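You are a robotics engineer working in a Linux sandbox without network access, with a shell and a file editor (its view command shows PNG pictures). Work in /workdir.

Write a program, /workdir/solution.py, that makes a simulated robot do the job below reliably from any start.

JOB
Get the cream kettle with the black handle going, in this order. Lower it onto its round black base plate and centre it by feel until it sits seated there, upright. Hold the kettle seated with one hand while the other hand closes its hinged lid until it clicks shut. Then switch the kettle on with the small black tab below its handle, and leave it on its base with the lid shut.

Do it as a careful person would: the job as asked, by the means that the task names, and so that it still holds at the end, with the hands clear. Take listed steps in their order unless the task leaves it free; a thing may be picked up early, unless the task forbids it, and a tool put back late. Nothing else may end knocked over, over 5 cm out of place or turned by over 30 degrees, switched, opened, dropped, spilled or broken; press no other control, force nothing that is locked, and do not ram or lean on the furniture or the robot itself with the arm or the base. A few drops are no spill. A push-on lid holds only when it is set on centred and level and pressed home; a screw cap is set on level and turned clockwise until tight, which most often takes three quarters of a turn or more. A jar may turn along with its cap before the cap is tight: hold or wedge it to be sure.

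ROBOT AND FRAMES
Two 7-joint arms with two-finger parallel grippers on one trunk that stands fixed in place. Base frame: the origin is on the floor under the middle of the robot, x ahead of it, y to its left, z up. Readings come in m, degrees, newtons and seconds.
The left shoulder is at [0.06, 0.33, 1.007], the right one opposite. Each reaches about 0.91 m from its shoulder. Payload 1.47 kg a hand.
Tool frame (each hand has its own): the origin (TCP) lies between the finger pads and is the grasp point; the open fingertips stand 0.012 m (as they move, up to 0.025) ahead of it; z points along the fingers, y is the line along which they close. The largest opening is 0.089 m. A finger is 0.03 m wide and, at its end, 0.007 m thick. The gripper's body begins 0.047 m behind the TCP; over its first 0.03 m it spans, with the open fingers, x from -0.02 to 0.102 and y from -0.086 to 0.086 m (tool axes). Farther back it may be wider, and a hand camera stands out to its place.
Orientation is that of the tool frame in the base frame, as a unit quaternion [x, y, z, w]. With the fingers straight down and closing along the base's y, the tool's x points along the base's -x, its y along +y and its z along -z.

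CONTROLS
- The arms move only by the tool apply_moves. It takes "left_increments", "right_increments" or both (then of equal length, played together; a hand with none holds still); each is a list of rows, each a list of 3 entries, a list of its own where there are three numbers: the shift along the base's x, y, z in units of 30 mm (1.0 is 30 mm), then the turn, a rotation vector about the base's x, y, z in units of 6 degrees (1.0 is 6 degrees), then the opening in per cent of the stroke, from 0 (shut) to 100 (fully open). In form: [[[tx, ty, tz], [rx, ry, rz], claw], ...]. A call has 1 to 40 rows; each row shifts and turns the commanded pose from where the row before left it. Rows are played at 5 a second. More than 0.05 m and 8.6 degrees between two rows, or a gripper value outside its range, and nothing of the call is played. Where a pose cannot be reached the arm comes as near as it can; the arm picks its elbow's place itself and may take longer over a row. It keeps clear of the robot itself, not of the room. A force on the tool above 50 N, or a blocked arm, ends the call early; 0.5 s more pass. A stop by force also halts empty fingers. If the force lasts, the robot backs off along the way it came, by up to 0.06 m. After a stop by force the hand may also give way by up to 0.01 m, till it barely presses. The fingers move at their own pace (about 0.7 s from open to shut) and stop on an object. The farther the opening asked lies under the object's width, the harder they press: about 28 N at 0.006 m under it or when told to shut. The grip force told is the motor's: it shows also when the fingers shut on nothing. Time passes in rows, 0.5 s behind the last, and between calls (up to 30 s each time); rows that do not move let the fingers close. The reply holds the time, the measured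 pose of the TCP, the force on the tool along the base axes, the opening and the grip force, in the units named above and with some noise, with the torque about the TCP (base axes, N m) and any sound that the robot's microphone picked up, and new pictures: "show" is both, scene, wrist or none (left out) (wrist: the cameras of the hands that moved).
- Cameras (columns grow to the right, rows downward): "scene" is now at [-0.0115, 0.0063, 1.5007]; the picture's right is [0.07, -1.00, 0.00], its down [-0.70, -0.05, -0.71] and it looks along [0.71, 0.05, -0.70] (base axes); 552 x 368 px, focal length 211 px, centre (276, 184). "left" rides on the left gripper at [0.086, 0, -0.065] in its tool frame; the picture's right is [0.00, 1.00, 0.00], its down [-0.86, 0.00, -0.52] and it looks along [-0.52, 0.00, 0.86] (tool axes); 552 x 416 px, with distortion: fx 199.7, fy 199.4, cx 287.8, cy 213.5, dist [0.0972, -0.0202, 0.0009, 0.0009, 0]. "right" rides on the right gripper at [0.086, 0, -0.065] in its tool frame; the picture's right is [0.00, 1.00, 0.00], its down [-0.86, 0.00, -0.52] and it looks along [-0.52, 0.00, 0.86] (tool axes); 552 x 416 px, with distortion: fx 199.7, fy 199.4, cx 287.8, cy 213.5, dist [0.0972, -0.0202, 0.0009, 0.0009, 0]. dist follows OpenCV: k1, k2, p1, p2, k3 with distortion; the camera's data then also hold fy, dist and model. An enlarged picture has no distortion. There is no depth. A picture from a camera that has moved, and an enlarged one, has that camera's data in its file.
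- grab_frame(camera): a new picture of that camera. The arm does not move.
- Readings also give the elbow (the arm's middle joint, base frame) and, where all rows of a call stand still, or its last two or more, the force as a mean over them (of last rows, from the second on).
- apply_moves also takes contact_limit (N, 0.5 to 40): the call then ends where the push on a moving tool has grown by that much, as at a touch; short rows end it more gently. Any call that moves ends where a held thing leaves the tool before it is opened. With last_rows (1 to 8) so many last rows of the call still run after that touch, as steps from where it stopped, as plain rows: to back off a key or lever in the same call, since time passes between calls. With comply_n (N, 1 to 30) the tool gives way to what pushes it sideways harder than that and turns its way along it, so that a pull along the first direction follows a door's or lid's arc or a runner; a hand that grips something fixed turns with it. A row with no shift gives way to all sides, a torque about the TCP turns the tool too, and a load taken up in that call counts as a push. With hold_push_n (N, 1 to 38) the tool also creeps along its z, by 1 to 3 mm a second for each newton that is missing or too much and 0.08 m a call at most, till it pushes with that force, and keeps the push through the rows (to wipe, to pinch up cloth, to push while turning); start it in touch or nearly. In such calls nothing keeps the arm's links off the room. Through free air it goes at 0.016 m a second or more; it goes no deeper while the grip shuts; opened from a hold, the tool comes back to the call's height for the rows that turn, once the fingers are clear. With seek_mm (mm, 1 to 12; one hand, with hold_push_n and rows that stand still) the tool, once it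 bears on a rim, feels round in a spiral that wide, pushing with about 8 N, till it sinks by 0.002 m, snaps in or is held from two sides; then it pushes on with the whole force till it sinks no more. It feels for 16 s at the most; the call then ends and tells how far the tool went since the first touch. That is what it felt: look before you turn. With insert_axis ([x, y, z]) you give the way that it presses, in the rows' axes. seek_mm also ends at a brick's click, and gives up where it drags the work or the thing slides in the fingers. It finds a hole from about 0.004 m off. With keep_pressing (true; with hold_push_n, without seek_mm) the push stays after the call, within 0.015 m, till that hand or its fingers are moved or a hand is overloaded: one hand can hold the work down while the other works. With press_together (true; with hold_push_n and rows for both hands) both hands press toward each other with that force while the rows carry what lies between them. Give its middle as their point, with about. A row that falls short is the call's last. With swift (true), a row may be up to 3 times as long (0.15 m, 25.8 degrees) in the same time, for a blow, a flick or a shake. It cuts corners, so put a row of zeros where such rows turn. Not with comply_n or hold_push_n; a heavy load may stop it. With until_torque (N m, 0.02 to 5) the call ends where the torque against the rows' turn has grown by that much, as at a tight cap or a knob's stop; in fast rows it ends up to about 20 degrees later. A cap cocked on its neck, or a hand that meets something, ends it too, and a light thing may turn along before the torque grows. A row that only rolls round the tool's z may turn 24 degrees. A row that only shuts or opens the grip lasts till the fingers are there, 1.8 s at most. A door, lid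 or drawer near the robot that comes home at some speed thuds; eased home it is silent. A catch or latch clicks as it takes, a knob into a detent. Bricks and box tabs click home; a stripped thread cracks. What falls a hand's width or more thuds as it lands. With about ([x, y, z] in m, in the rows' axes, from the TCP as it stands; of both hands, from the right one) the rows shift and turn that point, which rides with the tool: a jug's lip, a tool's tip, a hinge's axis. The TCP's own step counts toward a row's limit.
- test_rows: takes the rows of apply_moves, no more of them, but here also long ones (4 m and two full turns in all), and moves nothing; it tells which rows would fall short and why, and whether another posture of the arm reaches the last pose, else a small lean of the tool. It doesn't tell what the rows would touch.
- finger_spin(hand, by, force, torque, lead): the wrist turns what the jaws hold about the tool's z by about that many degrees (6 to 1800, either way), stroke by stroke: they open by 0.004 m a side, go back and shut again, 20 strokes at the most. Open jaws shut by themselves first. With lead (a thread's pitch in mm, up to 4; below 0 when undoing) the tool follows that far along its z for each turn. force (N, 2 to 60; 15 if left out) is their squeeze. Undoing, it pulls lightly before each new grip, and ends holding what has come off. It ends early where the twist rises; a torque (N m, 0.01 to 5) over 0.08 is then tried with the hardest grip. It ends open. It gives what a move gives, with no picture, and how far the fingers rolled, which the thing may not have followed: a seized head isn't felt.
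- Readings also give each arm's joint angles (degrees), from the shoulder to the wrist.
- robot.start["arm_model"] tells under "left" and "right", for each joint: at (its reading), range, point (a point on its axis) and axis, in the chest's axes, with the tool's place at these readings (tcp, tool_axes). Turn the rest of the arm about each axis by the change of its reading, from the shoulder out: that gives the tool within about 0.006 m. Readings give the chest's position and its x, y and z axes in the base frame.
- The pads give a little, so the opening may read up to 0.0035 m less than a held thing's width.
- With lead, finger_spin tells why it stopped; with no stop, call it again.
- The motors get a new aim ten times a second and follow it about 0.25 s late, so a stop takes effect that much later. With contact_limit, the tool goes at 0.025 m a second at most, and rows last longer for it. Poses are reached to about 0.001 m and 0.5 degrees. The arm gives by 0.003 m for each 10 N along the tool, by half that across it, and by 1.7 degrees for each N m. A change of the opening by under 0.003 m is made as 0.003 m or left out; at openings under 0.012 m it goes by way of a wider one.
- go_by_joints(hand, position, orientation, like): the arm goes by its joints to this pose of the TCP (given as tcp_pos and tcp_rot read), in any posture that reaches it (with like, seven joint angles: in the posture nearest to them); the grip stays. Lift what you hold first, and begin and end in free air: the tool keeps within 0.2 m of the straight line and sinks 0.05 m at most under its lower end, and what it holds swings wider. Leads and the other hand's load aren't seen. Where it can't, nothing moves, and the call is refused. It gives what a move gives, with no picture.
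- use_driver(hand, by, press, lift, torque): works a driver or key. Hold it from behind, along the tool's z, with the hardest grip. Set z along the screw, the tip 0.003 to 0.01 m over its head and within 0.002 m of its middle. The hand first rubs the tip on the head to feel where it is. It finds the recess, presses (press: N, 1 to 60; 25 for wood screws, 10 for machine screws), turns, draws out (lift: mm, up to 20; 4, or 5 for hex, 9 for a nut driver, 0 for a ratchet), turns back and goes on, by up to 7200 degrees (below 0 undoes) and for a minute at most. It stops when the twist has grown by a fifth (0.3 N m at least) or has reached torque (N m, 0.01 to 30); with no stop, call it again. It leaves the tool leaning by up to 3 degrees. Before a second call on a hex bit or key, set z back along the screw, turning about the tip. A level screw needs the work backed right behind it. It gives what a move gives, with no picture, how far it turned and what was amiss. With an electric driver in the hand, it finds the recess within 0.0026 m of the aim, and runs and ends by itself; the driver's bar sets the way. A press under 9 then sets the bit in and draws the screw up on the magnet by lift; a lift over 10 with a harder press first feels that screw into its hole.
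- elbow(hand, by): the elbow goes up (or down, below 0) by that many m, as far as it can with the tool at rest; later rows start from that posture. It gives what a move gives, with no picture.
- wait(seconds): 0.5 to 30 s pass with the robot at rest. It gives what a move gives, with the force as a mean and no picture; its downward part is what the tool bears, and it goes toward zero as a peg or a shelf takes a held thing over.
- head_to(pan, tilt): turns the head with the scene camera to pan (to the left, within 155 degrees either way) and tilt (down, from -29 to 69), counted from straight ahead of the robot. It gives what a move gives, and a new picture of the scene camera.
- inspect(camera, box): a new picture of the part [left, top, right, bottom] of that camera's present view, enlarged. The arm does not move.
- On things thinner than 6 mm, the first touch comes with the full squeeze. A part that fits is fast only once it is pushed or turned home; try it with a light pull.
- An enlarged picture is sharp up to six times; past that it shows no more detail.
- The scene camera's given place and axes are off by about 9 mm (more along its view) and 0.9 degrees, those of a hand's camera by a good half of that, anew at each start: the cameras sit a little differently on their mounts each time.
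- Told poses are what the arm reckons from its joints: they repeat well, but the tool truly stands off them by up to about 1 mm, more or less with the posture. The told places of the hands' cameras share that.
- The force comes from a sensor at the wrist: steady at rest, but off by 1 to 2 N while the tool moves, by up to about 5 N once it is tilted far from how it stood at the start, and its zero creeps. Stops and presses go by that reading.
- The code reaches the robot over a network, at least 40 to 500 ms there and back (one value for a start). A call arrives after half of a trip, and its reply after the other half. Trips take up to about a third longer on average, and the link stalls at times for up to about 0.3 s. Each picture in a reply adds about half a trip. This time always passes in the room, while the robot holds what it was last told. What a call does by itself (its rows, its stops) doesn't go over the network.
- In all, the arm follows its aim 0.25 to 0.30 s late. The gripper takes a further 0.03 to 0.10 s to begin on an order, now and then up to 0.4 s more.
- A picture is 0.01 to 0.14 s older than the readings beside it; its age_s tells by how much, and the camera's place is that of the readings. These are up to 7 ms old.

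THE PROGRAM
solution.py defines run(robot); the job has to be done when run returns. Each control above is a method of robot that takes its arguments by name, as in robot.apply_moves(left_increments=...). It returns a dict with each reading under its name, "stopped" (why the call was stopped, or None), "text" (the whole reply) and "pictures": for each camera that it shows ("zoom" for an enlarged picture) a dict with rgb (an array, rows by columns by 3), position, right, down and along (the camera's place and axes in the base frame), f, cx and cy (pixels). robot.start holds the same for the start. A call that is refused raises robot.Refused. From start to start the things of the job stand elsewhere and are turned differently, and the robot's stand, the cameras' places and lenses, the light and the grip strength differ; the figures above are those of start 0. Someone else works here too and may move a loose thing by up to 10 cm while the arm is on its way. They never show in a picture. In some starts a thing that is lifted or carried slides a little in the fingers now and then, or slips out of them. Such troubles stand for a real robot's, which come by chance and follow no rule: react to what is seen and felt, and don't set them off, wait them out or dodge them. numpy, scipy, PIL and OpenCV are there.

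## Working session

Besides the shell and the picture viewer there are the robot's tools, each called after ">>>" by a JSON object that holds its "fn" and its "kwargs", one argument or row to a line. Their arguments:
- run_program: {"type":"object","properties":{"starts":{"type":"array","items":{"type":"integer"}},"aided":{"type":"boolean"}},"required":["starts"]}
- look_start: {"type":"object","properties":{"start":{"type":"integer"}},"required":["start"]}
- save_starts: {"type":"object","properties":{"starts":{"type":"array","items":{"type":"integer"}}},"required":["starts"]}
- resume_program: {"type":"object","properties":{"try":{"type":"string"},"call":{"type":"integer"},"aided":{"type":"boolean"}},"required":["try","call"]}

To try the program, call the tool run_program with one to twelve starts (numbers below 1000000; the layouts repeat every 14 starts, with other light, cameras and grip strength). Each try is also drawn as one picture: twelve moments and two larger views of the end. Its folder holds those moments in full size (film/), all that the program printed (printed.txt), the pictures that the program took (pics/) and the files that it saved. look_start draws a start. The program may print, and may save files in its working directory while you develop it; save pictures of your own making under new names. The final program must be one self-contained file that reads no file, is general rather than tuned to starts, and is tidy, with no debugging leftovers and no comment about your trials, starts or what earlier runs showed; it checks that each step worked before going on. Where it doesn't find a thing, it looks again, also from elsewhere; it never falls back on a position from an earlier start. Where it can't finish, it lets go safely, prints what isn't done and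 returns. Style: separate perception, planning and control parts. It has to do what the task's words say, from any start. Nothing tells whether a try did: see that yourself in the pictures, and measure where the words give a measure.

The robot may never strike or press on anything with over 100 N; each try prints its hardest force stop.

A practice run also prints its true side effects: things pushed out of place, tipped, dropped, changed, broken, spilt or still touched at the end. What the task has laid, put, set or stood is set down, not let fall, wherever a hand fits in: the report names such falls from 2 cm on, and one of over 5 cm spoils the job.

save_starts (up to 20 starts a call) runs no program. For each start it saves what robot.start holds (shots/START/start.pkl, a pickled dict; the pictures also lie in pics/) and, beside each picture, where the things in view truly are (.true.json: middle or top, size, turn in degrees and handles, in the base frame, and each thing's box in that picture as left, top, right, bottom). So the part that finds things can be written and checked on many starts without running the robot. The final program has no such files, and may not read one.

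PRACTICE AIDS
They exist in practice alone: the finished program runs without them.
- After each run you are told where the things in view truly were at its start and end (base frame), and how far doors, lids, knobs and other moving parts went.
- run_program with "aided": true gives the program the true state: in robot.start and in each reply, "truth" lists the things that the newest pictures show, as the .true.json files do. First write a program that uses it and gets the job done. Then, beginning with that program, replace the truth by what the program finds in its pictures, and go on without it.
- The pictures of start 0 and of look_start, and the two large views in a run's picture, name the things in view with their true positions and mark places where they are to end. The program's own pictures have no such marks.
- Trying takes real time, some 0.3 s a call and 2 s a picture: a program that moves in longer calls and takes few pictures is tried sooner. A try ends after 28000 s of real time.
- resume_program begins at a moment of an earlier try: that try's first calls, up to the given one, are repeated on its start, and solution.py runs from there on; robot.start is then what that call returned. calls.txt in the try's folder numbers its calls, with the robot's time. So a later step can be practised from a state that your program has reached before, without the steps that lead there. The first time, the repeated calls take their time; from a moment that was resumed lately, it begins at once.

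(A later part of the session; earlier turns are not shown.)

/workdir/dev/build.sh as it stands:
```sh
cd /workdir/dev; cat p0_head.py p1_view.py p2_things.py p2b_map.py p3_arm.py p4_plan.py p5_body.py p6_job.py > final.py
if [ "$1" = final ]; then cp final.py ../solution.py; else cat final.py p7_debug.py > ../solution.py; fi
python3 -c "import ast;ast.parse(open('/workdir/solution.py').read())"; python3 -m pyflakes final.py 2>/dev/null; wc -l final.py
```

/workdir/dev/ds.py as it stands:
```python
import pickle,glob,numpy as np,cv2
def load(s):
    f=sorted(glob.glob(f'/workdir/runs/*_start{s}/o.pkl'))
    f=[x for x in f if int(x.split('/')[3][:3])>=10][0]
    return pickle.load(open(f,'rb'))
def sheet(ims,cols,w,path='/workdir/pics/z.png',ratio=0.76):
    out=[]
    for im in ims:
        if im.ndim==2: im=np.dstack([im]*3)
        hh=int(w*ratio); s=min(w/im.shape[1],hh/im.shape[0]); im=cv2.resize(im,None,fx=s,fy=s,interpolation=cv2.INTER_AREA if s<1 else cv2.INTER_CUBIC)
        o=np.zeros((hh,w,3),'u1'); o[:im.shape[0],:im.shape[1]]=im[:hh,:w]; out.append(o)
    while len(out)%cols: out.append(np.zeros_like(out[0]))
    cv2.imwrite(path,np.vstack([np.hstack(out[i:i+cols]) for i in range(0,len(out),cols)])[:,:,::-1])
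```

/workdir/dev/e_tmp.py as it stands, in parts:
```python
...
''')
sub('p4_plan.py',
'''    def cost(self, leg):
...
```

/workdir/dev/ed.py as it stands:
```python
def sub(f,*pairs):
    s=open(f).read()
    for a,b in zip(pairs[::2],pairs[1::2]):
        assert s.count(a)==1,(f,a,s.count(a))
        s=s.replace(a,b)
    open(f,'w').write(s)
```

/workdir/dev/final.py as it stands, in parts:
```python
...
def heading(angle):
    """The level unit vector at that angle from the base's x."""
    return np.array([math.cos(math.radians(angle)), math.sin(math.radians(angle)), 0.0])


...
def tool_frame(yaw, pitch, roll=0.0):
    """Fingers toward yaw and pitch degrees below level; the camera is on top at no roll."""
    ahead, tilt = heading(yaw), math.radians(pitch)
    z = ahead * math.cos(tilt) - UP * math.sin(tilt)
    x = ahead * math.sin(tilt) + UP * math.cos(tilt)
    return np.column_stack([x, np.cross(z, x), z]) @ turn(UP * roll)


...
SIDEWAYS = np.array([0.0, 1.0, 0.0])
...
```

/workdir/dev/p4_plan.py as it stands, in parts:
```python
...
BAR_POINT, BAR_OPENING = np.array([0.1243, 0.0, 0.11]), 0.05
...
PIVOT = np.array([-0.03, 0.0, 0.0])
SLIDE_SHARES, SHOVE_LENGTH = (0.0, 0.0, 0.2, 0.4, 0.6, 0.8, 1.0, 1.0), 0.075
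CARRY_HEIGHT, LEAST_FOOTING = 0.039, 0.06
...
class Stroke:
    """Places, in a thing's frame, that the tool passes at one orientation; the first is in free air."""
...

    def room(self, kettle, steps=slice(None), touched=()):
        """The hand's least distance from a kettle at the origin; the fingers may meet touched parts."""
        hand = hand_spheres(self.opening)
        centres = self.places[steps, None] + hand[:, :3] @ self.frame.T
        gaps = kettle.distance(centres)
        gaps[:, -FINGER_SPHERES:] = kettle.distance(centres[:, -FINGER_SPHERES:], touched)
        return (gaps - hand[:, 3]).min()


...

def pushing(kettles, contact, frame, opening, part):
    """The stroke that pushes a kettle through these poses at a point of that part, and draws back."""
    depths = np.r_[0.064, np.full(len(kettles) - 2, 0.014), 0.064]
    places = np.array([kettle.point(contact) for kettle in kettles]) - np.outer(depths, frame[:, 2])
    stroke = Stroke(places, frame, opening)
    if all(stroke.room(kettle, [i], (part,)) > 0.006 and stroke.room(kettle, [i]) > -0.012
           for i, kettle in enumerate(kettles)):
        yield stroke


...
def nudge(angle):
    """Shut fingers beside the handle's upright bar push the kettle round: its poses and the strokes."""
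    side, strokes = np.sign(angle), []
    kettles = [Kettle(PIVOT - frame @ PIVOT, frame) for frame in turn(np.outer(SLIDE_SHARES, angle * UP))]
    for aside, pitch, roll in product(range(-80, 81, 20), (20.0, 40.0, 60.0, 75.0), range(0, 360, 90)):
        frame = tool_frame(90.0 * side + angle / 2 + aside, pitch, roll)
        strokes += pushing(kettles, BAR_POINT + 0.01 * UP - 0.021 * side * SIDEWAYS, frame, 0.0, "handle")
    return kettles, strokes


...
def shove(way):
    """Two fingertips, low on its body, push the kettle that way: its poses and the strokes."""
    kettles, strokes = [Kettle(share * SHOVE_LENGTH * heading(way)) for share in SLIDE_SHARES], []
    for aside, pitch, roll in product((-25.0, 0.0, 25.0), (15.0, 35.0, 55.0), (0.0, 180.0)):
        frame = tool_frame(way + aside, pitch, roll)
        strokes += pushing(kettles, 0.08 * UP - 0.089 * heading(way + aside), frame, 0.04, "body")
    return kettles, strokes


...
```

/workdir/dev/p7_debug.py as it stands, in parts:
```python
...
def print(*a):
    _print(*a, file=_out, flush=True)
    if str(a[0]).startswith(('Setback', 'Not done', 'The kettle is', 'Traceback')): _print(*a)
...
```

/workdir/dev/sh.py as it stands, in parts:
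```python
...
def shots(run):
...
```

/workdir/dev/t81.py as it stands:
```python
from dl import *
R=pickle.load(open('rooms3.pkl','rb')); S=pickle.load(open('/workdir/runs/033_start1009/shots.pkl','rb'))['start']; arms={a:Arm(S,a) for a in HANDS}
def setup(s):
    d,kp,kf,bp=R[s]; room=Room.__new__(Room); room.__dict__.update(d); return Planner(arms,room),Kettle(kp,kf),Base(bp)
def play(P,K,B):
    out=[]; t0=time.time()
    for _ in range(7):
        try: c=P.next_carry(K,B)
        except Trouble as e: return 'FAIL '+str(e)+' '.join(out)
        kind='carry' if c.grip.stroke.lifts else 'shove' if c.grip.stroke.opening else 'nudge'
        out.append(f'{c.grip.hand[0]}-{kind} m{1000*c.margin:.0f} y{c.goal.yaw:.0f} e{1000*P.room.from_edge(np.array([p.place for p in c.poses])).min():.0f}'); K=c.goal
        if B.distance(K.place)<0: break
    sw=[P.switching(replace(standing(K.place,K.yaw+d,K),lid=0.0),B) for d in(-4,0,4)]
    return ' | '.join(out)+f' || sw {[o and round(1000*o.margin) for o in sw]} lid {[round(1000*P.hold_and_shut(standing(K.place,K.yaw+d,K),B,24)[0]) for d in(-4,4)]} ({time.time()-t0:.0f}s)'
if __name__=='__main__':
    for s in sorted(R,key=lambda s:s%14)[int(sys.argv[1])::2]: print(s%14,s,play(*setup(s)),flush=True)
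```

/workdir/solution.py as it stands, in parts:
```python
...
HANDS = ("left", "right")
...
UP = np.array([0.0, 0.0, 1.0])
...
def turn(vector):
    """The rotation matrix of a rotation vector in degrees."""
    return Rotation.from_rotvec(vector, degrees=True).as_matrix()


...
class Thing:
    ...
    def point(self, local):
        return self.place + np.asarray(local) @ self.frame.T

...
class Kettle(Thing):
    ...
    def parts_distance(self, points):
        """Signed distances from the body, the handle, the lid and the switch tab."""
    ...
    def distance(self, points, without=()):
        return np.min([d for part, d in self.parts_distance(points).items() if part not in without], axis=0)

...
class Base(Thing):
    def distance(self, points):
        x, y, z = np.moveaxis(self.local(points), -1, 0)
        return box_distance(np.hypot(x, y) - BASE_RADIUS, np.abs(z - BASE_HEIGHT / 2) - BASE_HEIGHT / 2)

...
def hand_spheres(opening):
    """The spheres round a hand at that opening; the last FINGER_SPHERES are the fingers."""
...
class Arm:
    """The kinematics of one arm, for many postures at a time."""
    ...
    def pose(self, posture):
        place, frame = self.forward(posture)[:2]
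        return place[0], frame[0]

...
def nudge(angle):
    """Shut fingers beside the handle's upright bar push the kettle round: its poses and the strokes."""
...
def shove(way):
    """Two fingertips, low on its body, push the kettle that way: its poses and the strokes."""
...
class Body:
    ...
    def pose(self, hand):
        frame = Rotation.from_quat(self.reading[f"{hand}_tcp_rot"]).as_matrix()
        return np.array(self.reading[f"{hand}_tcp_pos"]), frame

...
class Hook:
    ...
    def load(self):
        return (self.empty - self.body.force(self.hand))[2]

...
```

```bash
cd /workdir/dev; cat dl.py; bash build.sh final >/dev/null; cp final_v032.py ../solution.py; cat > t90.py <<'E'
from dl import *
D=pickle.load(open('/workdir/runs/037_start1009/shots.pkl','rb')); arms={a:Arm(D['start'],a) for a in HANDS}
K0=Kettle(np.array([.5016,-.1737,.858]),turn(UP*-95.8)); K1=Kettle(np.array([.4872,-.2028,.858]),turn(UP*-134.2))
for n,k,h,like,q,st in D['track']:
    if 78<=n<=87:
        p,f=arms['right'].pose(np.array(q['right'][0])); print(n,k,(1000*p).round(),'z in K0',(f[:,2]@K0.frame).round(2),'x',(f[:,0]@K0.frame).round(2))
        if n==85: P,F=p,f
ks,ss=nudge(-30)
s=min(ss,key=lambda s:np.abs(K0.frame@s.frame-F).max()); print(np.abs(K0.frame@s.frame-F).max())
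hand=hand_spheres(0.0)
for name,K in(('pred',replace(K0,place=K0.point(ks[-1].place),frame=K0.frame@ks[-1].frame)),('act',K1)):
  for i in(-2,-1):
    c=K0.point(s.places[i])+hand[:,:3]@(K0.frame@s.frame).T
    print(name,i,{k:(round(1000*(d-hand[:,3])[:-6].min()),round(1000*(d-hand[:,3])[-6:].min())) for k,d in K.parts_distance(c).items()})
for a in(-80,-55,-30,30,55,80):
    ks,ss=nudge(a); g=[]
    for s in ss:
        g.append(min((k.distance(s.places[i]+hand[:-6,:3]@s.frame.T)-hand[:-6,3]).min() for i,k in enumerate(ks)))
    g=np.array(g); print(a,len(ss),[(g>t).sum() for t in(.01,.015,.02,.025,.03)])
hand=hand_spheres(0.04)
for a in range(0,360,40):
    ks,ss=shove(a); g=np.array([min((k.distance(s.places[i]+hand[:-6,:3]@s.frame.T)-hand[:-6,3]).min() for i,k in enumerate(ks)) for s in ss]); print('shove',a,len(ss),[(g>t).sum() for t in(.01,.015,.02,.025,.03)])
E
export OMP_NUM_THREADS=1 OPENBLAS_NUM_THREADS=1; python3 t90.py
```

```text
from ds import *
import time,sys
np.set_printoptions(precision=2,suppress=True,linewidth=170)
for f in ('p0_head','p1_view','p2_things','p2b_map','p3_arm','p4_plan','p5_body','p6_job'): exec(open(f+'.py').read())
cal=pickle.load(open('cal.pkl','rb'))
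def scene(s):
    D=load(s); h,m=cal[s]; arms={a:Arm(D['start'],a) for a in HANDS}; views=[]; read=D['start']
    for x in D['data']:
        if 'left_joint angles' in x['read']: read=x['read']
        bl=[]
        for a in HANDS:
            c,r=arms[a].spheres(np.array(read[a+'_joint angles']),0.089); bl.append(Balls(c[0],r))
        v=View(x['cam'],x['pic'],m,bl); v.kind=x['kind']; v.rgb=x['pic']['rgb']; views.append(v)
    k=D['truth']['kettle']; psi=k['yaw']; ax=np.array(k['centre'])-0.0315*heading(psi); ax[2]=0.86
    b=np.array(D['truth']['kettle base']['top']); b[2]=0.86
    return views,Kettle(ax,turn(UP*psi)),Base(b),h
def draw(v,things,reach=0.004):
    im=(255*(v.rgb/255.)**0.7).astype('u1').copy()
    for t in things:
        p,px,n,sc,off,con=measure_edges(t,v,[o for o in things if o is not t],reach)
        for a,nn,o,c,k in zip(px,n,off,con,sc):
            a=a-o*nn; col=(0,255,0) if c>0.35 and abs(o)<0.002*k+0.8 else (255,0,0)
            cv2.line(im,tuple(a.round().astype(int).tolist()),tuple((a+4*nn).round().astype(int).tolist()),col,1)
    return im
import json,os
TRUE={0:(0.492,0.106,172,0.869,0.089),1:(0.56,-0.17,-43,0.622,-0.511),2:(0.508,-0.02,-86,0.677,0.271),3:(0.484,-0.044,6,0.666,0.26),4:(0.492,0.017,-84,0.586,0.257),5:(0.461,-0.041,-29,0.785,0.045),6:(0.518,0.121,95,0.725,0.07),7:(0.455,0.215,176,0.689,0.194),8:(0.464,0.151,108,0.691,-0.001),9:(0.437,0.028,-59,0.753,0.074),10:(0.397,0.073,-59,0.648,0.144),11:(0.496,0.174,81,0.799,0.039),12:(0.437,0.159,-79,0.748,0.076),13:(0.442,0.014,-65,0.743,0.02)}
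def truth(s):
    x,y,p,bx,by=TRUE[s]; return Kettle(np.array([x,y,0.86])-0.0315*heading(p),turn(UP*p)),Base(np.array([bx,by,0.86]))
def wviews(s):
    D=pickle.load(open(glob.glob(f'/workdir/runs/01[12]_start{s}/w.pkl')[0],'rb')); arms={a:Arm(D['start'],a) for a in HANDS}
    m={c:np.zeros(6) for c in('left','right','scene')}; V=[]
    for x in D['data']:
        v=View(x['cam'],x['pic'],m,[arms[a].balls(np.array(x['read'][a+'_joint angles']),0.089) for a in HANDS]); v.rgb=x['pic']['rgb']; V.append(v)
    return V,m,arms
def mapim(room,K,B,k=3):
    H=room.heights; im=cv2.applyColorMap((np.sqrt(np.clip(H,0,0.4)/0.4)*255).astype('u1'),cv2.COLORMAP_TURBO)[:,:,::-1]
    im=cv2.resize(im,None,fx=k,fy=k,interpolation=cv2.INTER_NEAREST).copy()
    def px(p): return (int((p[1]+1)*100*k+k/2),int((p[0]+.4)*100*k+k/2))
    cv2.circle(im,px(K.place),int(7.8*k),(255,255,255),1); cv2.line(im,px(K.place),px(K.point([.14,0,0])),(255,255,255)); cv2.circle(im,px(B.place),9*k,(255,255,255),1)
    return im[50*k:150*k,20*k:180*k][::-1,::-1]AttributeError: 'NoneType' object has no attribute 'radians'

The above exception was the direct cause of the following exception:

Traceback (most recent call last):
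  File "/workdir/dev/t90.py", line 6, in <module>
    p,f=arms['right'].pose(np.array(q['right'][0])); print(n,k,(1000*p).round(),'z in K0',(f[:,2]@K0.frame).round(2),'x',(f[:,0]@K0.frame).round(2))
        ~~~~~~~~~~~~~~~~~~^^^^^^^^^^^^^^^^^^^^^^^^^
  File "<string>", line 75, in pose
  File "<string>", line 61, in forward
TypeError: loop of ufunc does not support argument 0 of type NoneType which has no callable radians method
```

```bash
cd /workdir/dev; sed -i 's/if 78<=n<=87:/if 78<=n<=87 and q["right"][0]:/' t90.py; export OMP_NUM_THREADS=1 OPENBLAS_NUM_THREADS=1; python3 t90.py
```

```text
79 apply_moves [ 535. -320. 1034.] z in K0 [-0.29 -0.41 -0.87] x [-0.49 -0.71  0.5 ]
80 apply_moves [ 516. -304.  991.] z in K0 [-0.29 -0.41 -0.87] x [-0.5  -0.71  0.5 ]
81 apply_moves [ 501. -303.  991.] z in K0 [-0.29 -0.41 -0.87] x [-0.5  -0.71  0.5 ]
82 apply_moves [ 484. -301.  991.] z in K0 [-0.29 -0.41 -0.87] x [-0.49 -0.71  0.5 ]
83 apply_moves [ 468. -297.  990.] z in K0 [-0.29 -0.41 -0.87] x [-0.5  -0.71  0.5 ]
84 apply_moves [ 452. -295.  990.] z in K0 [-0.3  -0.41 -0.86] x [-0.5  -0.7   0.51]
85 apply_moves [ 441. -290.  994.] z in K0 [-0.32 -0.39 -0.87] x [-0.51 -0.7   0.5 ]
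86 apply_moves [ 455. -302. 1031.] z in K0 [-0.28 -0.42 -0.86] x [-0.5  -0.71  0.5 ]
87 head_to [ 455. -302. 1031.] z in K0 [-0.28 -0.42 -0.86] x [-0.5  -0.71  0.5 ]
0.029112172818314963
pred -2 {'body': (23, 37), 'handle': (28, -3), 'lid': (13, 51), 'tab': (174, 134)}
pred -1 {'body': (46, 54), 'handle': (61, 23), 'lid': (21, 40), 'tab': (223, 179)}
act -2 {'body': (-11, 4), 'handle': (17, 8), 'lid': (-15, 34), 'tab': (163, 117)}
act -1 {'body': (15, 20), 'handle': (50, 18), 'lid': (-6, 11), 'tab': (212, 164)}
-80 30 [np.int64(22), np.int64(18), np.int64(15), np.int64(8), np.int64(5)]
-55 37 [np.int64(31), np.int64(28), np.int64(17), np.int64(13), np.int64(9)]
-30 45 [np.int64(44), np.int64(33), np.int64(26), np.int64(21), np.int64(17)]
30 45 [np.int64(44), np.int64(33), np.int64(26), np.int64(21), np.int64(17)]
55 37 [np.int64(31), np.int64(28), np.int64(17), np.int64(13), np.int64(9)]
80 30 [np.int64(22), np.int64(18), np.int64(15), np.int64(8), np.int64(5)]
shove 0 15 [np.int64(15), np.int64(14), np.int64(14), np.int64(11), np.int64(9)]
shove 40 15 [np.int64(15), np.int64(15), np.int64(14), np.int64(13), np.int64(11)]
shove 80 15 [np.int64(15), np.int64(15), np.int64(15), np.int64(15), np.int64(12)]
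shove 120 14 [np.int64(13), np.int64(13), np.int64(13), np.int64(12), np.int64(10)]
shove 160 5 [np.int64(5), np.int64(4), np.int64(4), np.int64(4), np.int64(3)]
shove 200 5 [np.int64(5), np.int64(4), np.int64(4), np.int64(4), np.int64(3)]
shove 240 14 [np.int64(13), np.int64(13), np.int64(13), np.int64(12), np.int64(10)]
shove 280 15 [np.int64(15), np.int64(15), np.int64(15), np.int64(15), np.int64(12)]
shove 320 15 [np.int64(15), np.int64(15), np.int64(14), np.int64(13), np.int64(11)]
```

```bash
cd /workdir/dev; mkdir -p bak037; cp p*.py bak037/; python3 - <<'E'
from ed import sub
sub('p4_plan.py',
'''    def room(self, kettle, steps=slice(None), touched=()):
        """The hand's least distance from a kettle at the origin; the fingers may meet touched parts."""
        hand = hand_spheres(self.opening)
        centres = self.places[steps, None] + hand[:, :3] @ self.frame.T
        gaps = kettle.distance(centres)
''','''    def room(self, kettle, steps=slice(None), touched=(), play=0.0):
        """The hand's least distance from a kettle at the origin.

        The fingers may meet touched parts; for the rest of the hand, the kettle may be off by play."""
        hand = hand_spheres(self.opening)
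        centres = self.places[steps, None] + hand[:, :3] @ self.frame.T
        gaps = kettle.distance(centres) - play
''',
'''    if all(stroke.room(kettle, [i], (part,)) > 0.006 and stroke.room(kettle, [i]) > -0.012
           for i, kettle in enumerate(kettles)):''',
'''    if all(stroke.room(kettle, [i], (part,), SLIDE_PLAY * share) > 0.006 and stroke.room(kettle, [i]) > -0.012
           for i, (kettle, share) in enumerate(zip(kettles, SLIDE_SHARES))):''',
'''SLIDE_SHARES, SHOVE_LENGTH = (0.0, 0.0, 0.2, 0.4, 0.6, 0.8, 1.0, 1.0), 0.075''',
'''SLIDE_SHARES, SLIDE_PLAY, SHOVE_LENGTH = (0.0, 0.0, 0.2, 0.4, 0.6, 0.8, 1.0, 1.0), 0.02, 0.075''')
E
cat > t91.py <<'E'
from t81 import *
print({a:len(nudge(a)[1]) for a in(-80,-55,-30)})
ks=[s for s in sorted(R,key=lambda s:s%14) if s%14 in(1,3)]
for s in ks[int(sys.argv[1])::2]: print(s%14,s,play(*setup(s)),flush=True)
E
export OMP_NUM_THREADS=1 OPENBLAS_NUM_THREADS=1; nproc; (python3 t91.py 0 > /tmp/a0.txt 2>&1 &  python3 t91.py 1 > /tmp/a1.txt 2>&1; wait); cat /tmp/a0.txt /tmp/a1.txt
```

```text
1
{-80: 19, -55: 21, -30: 27}
1 113 FAIL the arms have no room to bring the kettle to its base
1 5237 l-shove m20 y-43 e61 | r-carry m4 y40 e61 | r-carry m25 y60 e101 | l-carry m25 y140 e101 | r-carry m18 y104 e101 || sw [24, 19, 19] lid [25, 25] (129s)
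3 115 l-carry m25 y-40 e90 | l-carry m22 y-56 e90 || sw [25, 25, 25] lid [25, 25] (16s)
{-80: 19, -55: 21, -30: 27}
1 1009 r-carry m15 y40 e58 | r-carry m25 y60 e101 | l-carry m25 y140 e100 | r-carry m22 y104 e100 || sw [24, 19, 19] lid [25, 25] (84s)
1 777785 FAIL the arms have no room to bring the kettle to its base
3 333343 l-carry m25 y60 e93 | r-carry m20 y120 e120 | l-carry m25 y180 e120 | l-carry m22 y-128 e120 || sw [25, 25, 25] lid [25, 25] (47s)
```

```bash
cd /workdir/dev; cp bak037/p4_plan.py .; cat > t92.py <<'E'
from dl import *
D=pickle.load(open('/workdir/runs/037_start1009/shots.pkl','rb')); arms={a:Arm(D['start'],a) for a in HANDS}
K0=Kettle(np.array([.5016,-.1737,.858]),turn(UP*-95.8)); K1=Kettle(np.array([.4872,-.2028,.858]),turn(UP*-134.2))
for n,k,h,like,q,st in D['track']:
    if n==85: P,F=arms['right'].pose(np.array(q['right'][0]))
ks,ss=nudge(-30)
s=min(ss,key=lambda s:np.abs(K0.frame@s.frame-F).max()); hand=hand_spheres(0.0); out=s.places[0]-s.places[1]
def show(pl):
    c=K0.point(pl)+hand[:,:3]@(K0.frame@s.frame).T
    return {k:(round(1000*(d-hand[:,3])[:-6].min()),round(1000*(d-hand[:,3])[-6:].min())) for k,d in K1.parts_distance(c).items() if k!='tab'}
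for i in (6,5,4,3):
    for t in(0,.5,1): print(i,t,show(s.places[i]+t*out))
E
export OMP_NUM_THREADS=1 OPENBLAS_NUM_THREADS=1; python3 t92.py
```

```text
6 0 {'body': (-11, 4), 'handle': (17, 8), 'lid': (-15, 34)}
6 0.5 {'body': (-1, 11), 'handle': (31, 16), 'lid': (-12, 20)}
6 1 {'body': (15, 20), 'handle': (50, 18), 'lid': (-6, 11)}
5 0 {'body': (-4, 7), 'handle': (30, 22), 'lid': (-2, 39)}
5 0.5 {'body': (8, 16), 'handle': (51, 31), 'lid': (-10, 28)}
5 1 {'body': (23, 26), 'handle': (71, 33), 'lid': (-4, 22)}
4 0 {'body': (4, 11), 'handle': (31, 37), 'lid': (-6, 46)}
4 0.5 {'body': (17, 20), 'handle': (55, 43), 'lid': (-7, 37)}
4 1 {'body': (33, 29), 'handle': (80, 48), 'lid': (-1, 33)}
3 0 {'body': (13, 12), 'handle': (35, 53), 'lid': (-14, 53)}
3 0.5 {'body': (27, 22), 'handle': (60, 56), 'lid': (-12, 46)}
3 1 {'body': (42, 33), 'handle': (85, 61), 'lid': (-9, 45)}
```

```bash
cd /workdir/dev; python3 - <<'E'
from ed import sub
sub('p4_plan.py',
'''def pushing(kettles, contact, frame, opening, part):
    """The stroke that pushes a kettle through these poses at a point of that part, and draws back."""
    depths = np.r_[0.064, np.full(len(kettles) - 2, 0.014), 0.064]
    places = np.array([kettle.point(contact) for kettle in kettles]) - np.outer(depths, frame[:, 2])
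    stroke = Stroke(places, frame, opening)
''','''def pushing(kettles, contacts, frame, opening, part):
    """The stroke that pushes a kettle through these poses, with the fingertips at that part, and draws back."""
    depths = np.r_[0.064, np.full(len(kettles) - 2, 0.014), 0.064]
    stroke = Stroke(contacts - np.outer(depths, frame[:, 2]), frame, opening)
''',
'''    """Shut fingers beside the handle's upright bar push the kettle round: its poses and the strokes."""
    side, strokes = np.sign(angle), []
    kettles = [Kettle(PIVOT - frame @ PIVOT, frame) for frame in turn(np.outer(SLIDE_SHARES, angle * UP))]
    for aside, pitch, roll in product(range(-80, 81, 20), (20.0, 40.0, 60.0, 75.0), range(0, 360, 90)):
        frame = tool_frame(90.0 * side + angle / 2 + aside, pitch, roll)
        strokes += pushing(kettles, BAR_POINT + 0.01 * UP - 0.021 * side * SIDEWAYS, frame, 0.0, "handle")
''','''    """The fingers push the kettle round by its handle: its poses and the strokes.

    The round bar rests against their side or in the gap between them, so that it does not slip off."""
    kettles = [Kettle(PIVOT - frame @ PIVOT, frame) for frame in turn(np.outer(SLIDE_SHARES, angle * UP))]
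    bars, strokes = np.array([kettle.point(BAR_POINT + 0.01 * UP) for kettle in kettles]), []
    for aside, pitch, roll in product(range(-80, 81, 20), (20.0, 40.0, 60.0, 75.0), range(0, 360, 90)):
        yaw = math.copysign(90.0, angle) + angle / 2 + aside
        leading = heading(yaw - 90.0 * round(aside / 90.0))
        strokes += pushing(kettles, bars - 0.024 * leading, tool_frame(yaw, pitch, roll), 0.017, "handle")
''',
'''        frame = tool_frame(way + aside, pitch, roll)
        strokes += pushing(kettles, 0.08 * UP - 0.089 * heading(way + aside), frame, 0.04, "body")
''','''        contacts = np.array([kettle.point(0.08 * UP - 0.089 * heading(way + aside)) for kettle in kettles])
        strokes += pushing(kettles, contacts, tool_frame(way + aside, pitch, roll), 0.04, "body")
''')
E
sed -i "s/'shove' if c.grip.stroke.opening else 'nudge'/'shove' if c.grip.stroke.opening>0.03 else 'nudge'+str(c.grip.stroke.frame.T[[0,2]].round(1).tolist())/" t81.py
cat > t91.py <<'E'
from t81 import *
print({a:len(nudge(a)[1]) for a in(-80,-55,-30)})
ks=[s for s in sorted(R,key=lambda s:s%14) if s%14 in(1,)]
for s in ks: print(s%14,s,play(*setup(s)),flush=True)
E
export OMP_NUM_THREADS=1 OPENBLAS_NUM_THREADS=1; timeout 570 python3 t91.py
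```

```text
{-80: 28, -55: 38, -30: 45}
1 113 r-nudge[[0.8, -0.3, -0.5], [-0.5, 0.2, -0.9]] m20 y-98 e64 | r-carry m11 y140 e64 | r-carry m22 y104 e185 || sw [24, 19, 19] lid [25, 25] (157s)
1 1009 r-nudge[[0.8, -0.3, -0.5], [-0.5, 0.2, -0.9]] m16 y-98 e64 | r-carry m16 y140 e64 | r-carry m22 y104 e186 || sw [24, 19, 19] lid [25, 25] (109s)
1 5237 r-nudge[[0.8, -0.3, -0.5], [-0.5, 0.2, -0.9]] m18 y-98 e65 | r-carry m16 y-160 e65 | r-carry m18 y104 e81 || sw [24, 19, 19] lid [25, 25] (113s)
1 777785 r-nudge[[0.8, -0.3, -0.5], [-0.5, 0.2, -0.9]] m16 y-98 e64 | r-carry m16 y140 e64 | r-carry m22 y104 e185 || sw [25, 19, 19] lid [25, 25] (159s)
```

```bash
cd /workdir/dev; bash build.sh
```

```text
1974 final.py
```

>>> {"fn": "run_program", "kwargs": {
  "starts": [1009,113,43,57]
}}

```text
start 1009: the program ran to its end; ended at 357 s after 225 calls; force stops 0; side effects: none; picture: runs/038_start1009/film.png
truly, at the start (base frame, m): kettle middle [0.56, -0.17, 0.958], turned -43.0 degrees; kettle base top [0.622, -0.51, 0.877], turned 54.0 degrees; kettle lid middle [0.577, -0.185, 1.116], turned to 82.0 degrees (shut 0.0, open 82.0); kettle switch middle [0.512, -0.257, 0.882], turned to 0.0 degrees (shut 0.0, open 14.0)
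truly, at the end (base frame, m): kettle middle [0.615, -0.479, 0.974], turned 103.0 degrees; kettle lid middle [0.621, -0.507, 1.075], turned to -0.0 degrees (shut 0.0, open 82.0); kettle switch middle [0.703, -0.435, 0.889], turned to 14.0 degrees (shut 0.0, open 14.0)
truly, parts that move: kettle lid turns from 0 (shut) to 82 (open) degrees: 82 at the start, -0 to 82 on the way, -0 at the end; kettle switch turns from 0 (shut) to 14 (open) degrees: 0 at the start, 0 to 14 on the way, 14 at the end; microwave power dial turns from 0 (shut) to 180 (open) degrees: 180 at the start, 180 to 180 on the way, 180 at the end; microwave timer dial turns from 0 (shut) to 300 (open) degrees: 0 at the start, 0 to 0 on the way, 0 at the end; coffee machine lid turns from 0 (shut) to 100 (open) degrees: -0 at the start, -0 to -0 on the way, -0 at the end; coffee machine switch turns from -7 (shut) to 7 (open) degrees: -7 at the start, -7 to -7 on the way, -7 at the end; microwave door turns from 0 (shut) to 100 (open) degrees: 0 at the start, 0 to 0 on the way, 0 at the end; microwave turntable turns from 0 (shut) to 90 (open) degrees: 0 at the start, 0 to 0 on the way, 0 at the end
The kettle is on its base, shut and switched on.

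start 113: the program ran to its end; ended at 494 s after 288 calls; force stops 0; side effects: none; picture: runs/038_start113/film.png
truly, at the start (base frame, m): kettle middle [0.56, -0.17, 0.958], turned -43.0 degrees; kettle base top [0.622, -0.51, 0.877], turned 54.0 degrees; kettle lid middle [0.577, -0.185, 1.116], turned to 82.0 degrees (shut 0.0, open 82.0); kettle switch middle [0.512, -0.257, 0.882], turned to 0.0 degrees (shut 0.0, open 14.0)
truly, at the end (base frame, m): kettle middle [0.615, -0.482, 0.974], turned 102.0 degrees; kettle lid middle [0.62, -0.51, 1.075], turned to -0.0 degrees (shut 0.0, open 82.0); kettle switch middle [0.704, -0.439, 0.889], turned to 14.0 degrees (shut 0.0, open 14.0)
truly, parts that move: kettle lid turns from 0 (shut) to 82 (open) degrees: 82 at the start, -0 to 82 on the way, -0 at the end; kettle switch turns from 0 (shut) to 14 (open) degrees: 0 at the start, 0 to 14 on the way, 14 at the end; microwave power dial turns from 0 (shut) to 180 (open) degrees: 180 at the start, 180 to 180 on the way, 180 at the end; microwave timer dial turns from 0 (shut) to 300 (open) degrees: 0 at the start, 0 to 0 on the way, 0 at the end; coffee machine lid turns from 0 (shut) to 100 (open) degrees: -0 at the start, -0 to -0 on the way, -0 at the end; coffee machine switch turns from -7 (shut) to 7 (open) degrees: -7 at the start, -7 to -7 on the way, -7 at the end; microwave door turns from 0 (shut) to 100 (open) degrees: 0 at the start, 0 to 0 on the way, 0 at the end; microwave turntable turns from 0 (shut) to 90 (open) degrees: 0 at the start, 0 to 0 on the way, 0 at the end
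The kettle is on its base, shut and switched on.

start 43: the program ran to its end; ended at 465 s after 288 calls; force stops 0; side effects: none; picture: runs/038_start43/film.png
truly, at the start (base frame, m): kettle middle [0.56, -0.17, 0.958], turned -43.0 degrees; kettle base top [0.622, -0.51, 0.877], turned 54.0 degrees; kettle lid middle [0.577, -0.185, 1.116], turned to 82.0 degrees (shut 0.0, open 82.0); kettle switch middle [0.512, -0.257, 0.882], turned to 0.0 degrees (shut 0.0, open 14.0)
truly, at the end (base frame, m): kettle middle [0.616, -0.484, 0.974], turned 100.0 degrees; kettle lid middle [0.62, -0.512, 1.075], turned to -0.0 degrees (shut 0.0, open 82.0); kettle switch middle [0.706, -0.445, 0.889], turned to 14.0 degrees (shut 0.0, open 14.0)
truly, parts that move: kettle lid turns from 0 (shut) to 82 (open) degrees: 82 at the start, -0 to 82 on the way, -0 at the end; kettle switch turns from 0 (shut) to 14 (open) degrees: 0 at the start, 0 to 14 on the way, 14 at the end; microwave power dial turns from 0 (shut) to 180 (open) degrees: 180 at the start, 180 to 180 on the way, 180 at the end; microwave timer dial turns from 0 (shut) to 300 (open) degrees: 0 at the start, 0 to 0 on the way, 0 at the end; coffee machine lid turns from 0 (shut) to 100 (open) degrees: -0 at the start, -0 to -0 on the way, -0 at the end; microwave door turns from 0 (shut) to 100 (open) degrees: 0 at the start, 0 to 0 on the way, 0 at the end; microwave turntable turns from 0 (shut) to 90 (open) degrees: 0 at the start, 0 to 0 on the way, 0 at the end; coffee machine switch turns from -7 (shut) to 7 (open) degrees: -7 at the start, -7 to -7 on the way, -7 at the end
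Setback: the right arm has no free way.
The kettle is on its base, shut and switched on.

start 57: the program ran to its end; ended at 624 s after 353 calls; force stops 0; side effects: none; picture: runs/038_start57/film.png
truly, at the start (base frame, m): kettle middle [0.56, -0.17, 0.958], turned -43.0 degrees; kettle base top [0.622, -0.51, 0.877], turned 54.0 degrees; kettle lid middle [0.577, -0.185, 1.116], turned to 82.0 degrees (shut 0.0, open 82.0); kettle switch middle [0.512, -0.257, 0.882], turned to 0.0 degrees (shut 0.0, open 14.0); microwave power dial middle [0.733, -0.059, 1.054], turned to 180.0 degrees (shut 0.0, open 180.0)
truly, at the end (base frame, m): kettle middle [0.615, -0.482, 0.974], turned 101.0 degrees; kettle lid middle [0.62, -0.51, 1.075], turned to -0.0 degrees (shut 0.0, open 82.0); kettle switch middle [0.704, -0.441, 0.889], turned to 14.0 degrees (shut 0.0, open 14.0)
truly, parts that move: kettle lid turns from 0 (shut) to 82 (open) degrees: 82 at the start, -0 to 82 on the way, -0 at the end; kettle switch turns from 0 (shut) to 14 (open) degrees: 0 at the start, 0 to 14 on the way, 14 at the end; microwave power dial turns from 0 (shut) to 180 (open) degrees: 180 at the start, 180 to 180 on the way, 180 at the end; microwave timer dial turns from 0 (shut) to 300 (open) degrees: 0 at the start, 0 to 0 on the way, 0 at the end; coffee machine lid turns from 0 (shut) to 100 (open) degrees: -0 at the start, -0 to -0 on the way, -0 at the end; microwave door turns from 0 (shut) to 100 (open) degrees: 0 at the start, 0 to 0 on the way, 0 at the end; microwave turntable turns from 0 (shut) to 90 (open) degrees: 0 at the start, 0 to 0 on the way, 0 at the end; coffee machine switch turns from -7 (shut) to 7 (open) degrees: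 -7 at the start, -7 to -7 on the way, -7 at the end
Setback: the right arm refused a way.
Setback: the right arm refused a way.
Setback: the left hand was stopped in row 3 (left hand): the force on the tool changed by as much as was asked.
The kettle is on its base, shut and switched on.
```

```bash
cd /workdir/runs; for s in 1009 113 43 57; do echo == $s; grep -E -B8 -A1 "\] slide " 038_start$s/log.txt | grep -v " go \|check_in" | cut -c1-120;  grep -E "next_carry|Setback|REFUSED|STOP" 038_start$s/log.txt | cut -c1-260; done
```

```text
== 1009
[58 t108] see_kettle  K [ 538.  -149.5  856.8] yaw -43.7 tilt 0.1 B [ 623.3 -512.8  856.7] sup K162/0.86 
         r [ 654.3 -238.6  992.5] aim 989.0 F [ 5.5 -4.   2.7]
         r [ 620.8 -263.3  990.3] aim 989.0 F [ 3.6 -0.2 -0.6]
         r [ 580.7 -280.4  989.8] aim 989.0 F [ 3.2 -2.4  0.2]
         r [ 538.5 -285.3  990.2] aim 989.0 F [ 2.9 -2.9  0.7]
         r [ 496.8 -278.4  991. ] aim 989.0 F [ 2.5 -3.2  0.9]
         r [ 457.1 -257.6  989.9] aim 989.0 F [ 3.3 -1.5  0.7]
[66 t126] slide F [-0.1 -0.1 -0.5] 
[72 t130] see_kettle  K [ 467.4 -138.6  857.1] yaw -112.0 tilt 0.1 B [ 623.3 -512.8  856.8] sup K161/0.87 K161/0.87 K93/
[41 t62] next_carry right lifts False m 25 -> [ 499.7 -154.9  854.9] -123 (64s)
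[72 t130] next_carry right lifts True m 22 -> [ 623.3 -512.8  872.7] 104 
== 113
[60 t120] see_kettle  K [ 537.7 -149.   856. ] yaw -43.3 tilt 0.2 B [ 622.9 -511.6  857. ] sup K167/0.89 
         r [ 653.4 -228.4  989.3] aim 988.1 F [3.5 0.7 1.8]
         r [ 631.  -247.7  988.7] aim 988.1 F [4.3 0.9 1. ]
         r [ 605.3 -262.8  988.6] aim 988.1 F [ 4.2 -0.2  1.2]
         r [ 577.3 -272.5  989.1] aim 988.1 F [ 3.1 -0.3  0.9]
         r [ 548.  -277.5  988.7] aim 988.1 F [ 3.  -1.8  2.1]
         r [ 518.6 -276.4  988.3] aim 988.1 F [ 3.3 -2.1  0.6]
[68 t137] slide F [0.5 0.1 0.4] 
[71 t138] see_kettle  K [ 502.5 -170.3  856. ] yaw -98.4 tilt 0.2 B [ 622.9 -511.6  856. ] sup K174/0.86 
[42 t69] next_carry right lifts False m 20 -> [ 510.8 -158.7  855.8] -98 (146s)
[71 t138] next_carry right lifts True m 8 -> [ 480. -360.  857.] 140 
[116 t231] next_carry right lifts True m 21 -> [ 622.9 -511.6  873. ] 104 
== 43
[59 t110] see_kettle  K [ 539.6 -148.7  858.5] yaw -43.3 tilt 0.1 B [ 625.5 -511.   859.5] sup K165/0.87 
         r [ 656.1 -228.7  992.4] aim 990.6 F [ 5.4 -0.5  2.3]
         r [ 633.  -247.4  991.5] aim 990.6 F [3.1 0.8 1.1]
         r [ 607.6 -263.1  991.2] aim 990.6 F [ 3.2 -0.3  1.9]
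         r [ 578.8 -271.6  991.2] aim 990.6 F [ 3.1 -0.2  0.6]
         r [ 550.1 -277.3  991.1] aim 990.6 F [ 3.4 -2.6  1.8]
         r [ 520.  -276.7  990.7] aim 990.6 F [ 1.9 -2.2  1.1]
[67 t125] slide F [ 0.2 -0.5  0.4] 
[70 t126] see_kettle  K [ 505.7 -170.1  858.8] yaw -98.6 tilt 0.2 B [ 625.5 -511.   858.5] sup K166/0.81 
[42 t63] next_carry right lifts False m 12 -> [ 512.8 -158.5  857.9] -98 (69s)
[70 t126] next_carry right lifts True m 10 -> [630.  -90.  859.5] -160 
[112 t205] next_carry right lifts True m 22 -> [ 625.5 -511.   875.5] 104 
Setback: the right arm has no free way.
[122 t234] next_carry right lifts True m 23 -> [ 625.5 -511.   875.5] 104 
== 57
[63 t115] see_kettle  K [ 539.  -148.9  859.6] yaw -43.4 tilt 0.2 B [ 625.1 -511.2  860.5] sup K162/0.85 
         r [ 655.  -228.   992.6] aim 991.7 F [3.1 0.8 0.9]
         r [ 632.6 -247.   992.5] aim 991.7 F [3.4 1.7 0.6]
         r [ 606.6 -262.9  992.5] aim 991.7 F [ 3.8 -0.1  0.7]
         r [ 578.6 -272.8  992.1] aim 991.7 F [3.6 0.  0.3]
         r [ 549.3 -277.8  992.3] aim 991.7 F [ 3.4 -1.8  0.9]
         r [ 519.5 -277.   992.3] aim 991.7 F [ 3.2 -1.9  0.4]
[71 t131] slide F [ 0.4  0.2 -0.3] 
[74 t132] see_kettle  K [ 503.  -170.4  859.6] yaw -97.7 tilt 0.2 B [ 625.1 -511.2  859.6] sup K175/0.85 
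--
   [136] HOP 14 mm left [43.0, -3.3, 17.1, 92.5, -29.4, 74.2, -113.4] -> [  59.   -1.    7.   93.  -32.   72. -112.] got
   [137] HOP 14 mm left [45.2, -0.6, 19.8, 93.3, -32.2, 72.2, -111.5] -> [  60.    3.    6.   98.  -35.   66. -105.] got
[144 t281] see_kettle  K [ 502.5 -171.2  859.8] yaw -97.6 tilt 0.3 B [ 624.8 -513.   858.9] sup K96/0.83 
         l [ 405.9 -166.3  951.6] aim 951.2 F [ 0.1 -0.4  0.3]
         l [ 414.6 -163.   953. ] aim 951.2 F [-6.5 -0.9  2. ]
         l [ 427.3 -159.4  954.5] aim 951.2 F [-6.8 -1.5  3.1]
   [149] STOP stopped in row 3 (left hand): the force on the tool changed by as much as was asked; the commanded pose no
[150 t292] slide TROUBLE the left hand was stopped in row 3 (left hand): the force on the tool changed by as much as was
Setback: the left hand was stopped in row 3 (left hand): the force on the tool changed by as much as was asked.
--
[173 t342] see_kettle  K [ 531.  -166.3  860.9] yaw -101.2 tilt 0.5 B [ 624.9 -513.1  858.9] sup K168/0.85 
         r [ 528.9 -310.2  993.5] aim 993.0 F [ 0.9  0.3 -0.2]
         r [ 514.6 -308.7  994.3] aim 993.0 F [ 2.3 -2.9  1.8]
         r [ 498.7 -303.7  994.2] aim 993.0 F [ 2.  -3.9  0.9]
         r [ 484.4 -296.6  993.7] aim 993.0 F [ 1.3 -4.4  1.3]
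         r [ 470.7 -288.5  993.8] aim 993.0 F [ 1.2 -5.   0.7]
         r [ 457.4 -278.   993.8] aim 993.0 F [ 0.6 -3.4  0.1]
[181 t356] slide F [-0.1  0.   0.2] 
[184 t358] see_kettle  K [ 511.6 -158.9  860.4] yaw -128.6 tilt 0.1 B [ 624.9 -513.1  860.9] sup K142/0.83 
[43 t65] next_carry right lifts False m 16 -> [ 512.4 -158.5  858.9] -98 (99s)
[74 t132] next_carry right lifts True m 10 -> [ 480.  -360.   860.5] 140 
   [85] REFUSED go_by_joints it found no way there; nothing moved
Setback: the right arm refused a way.
[96 t169] next_carry right lifts True m 10 -> [ 480.  -360.   860.5] 140 (30s)
   [116] REFUSED go_by_joints it found no way there; nothing moved
Setback: the right arm refused a way.
[127 t233] next_carry left lifts False m 23 -> [ 571.3 -142.2  860.5] -98 (30s)
   [149] STOP stopped in row 3 (left hand): the force on the tool changed by as much as was asked; the commanded pose now lies on the row's line, as far along as the tool got
Setback: the left hand was stopped in row 3 (left hand): the force on the tool changed by as much as was asked.
[158 t301] next_carry right lifts False m 25 -> [ 516.8 -158.6  860.9] -131 (28s)
[184 t358] next_carry right lifts True m 22 -> [ 625.1 -511.2  876.5] 104 
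```

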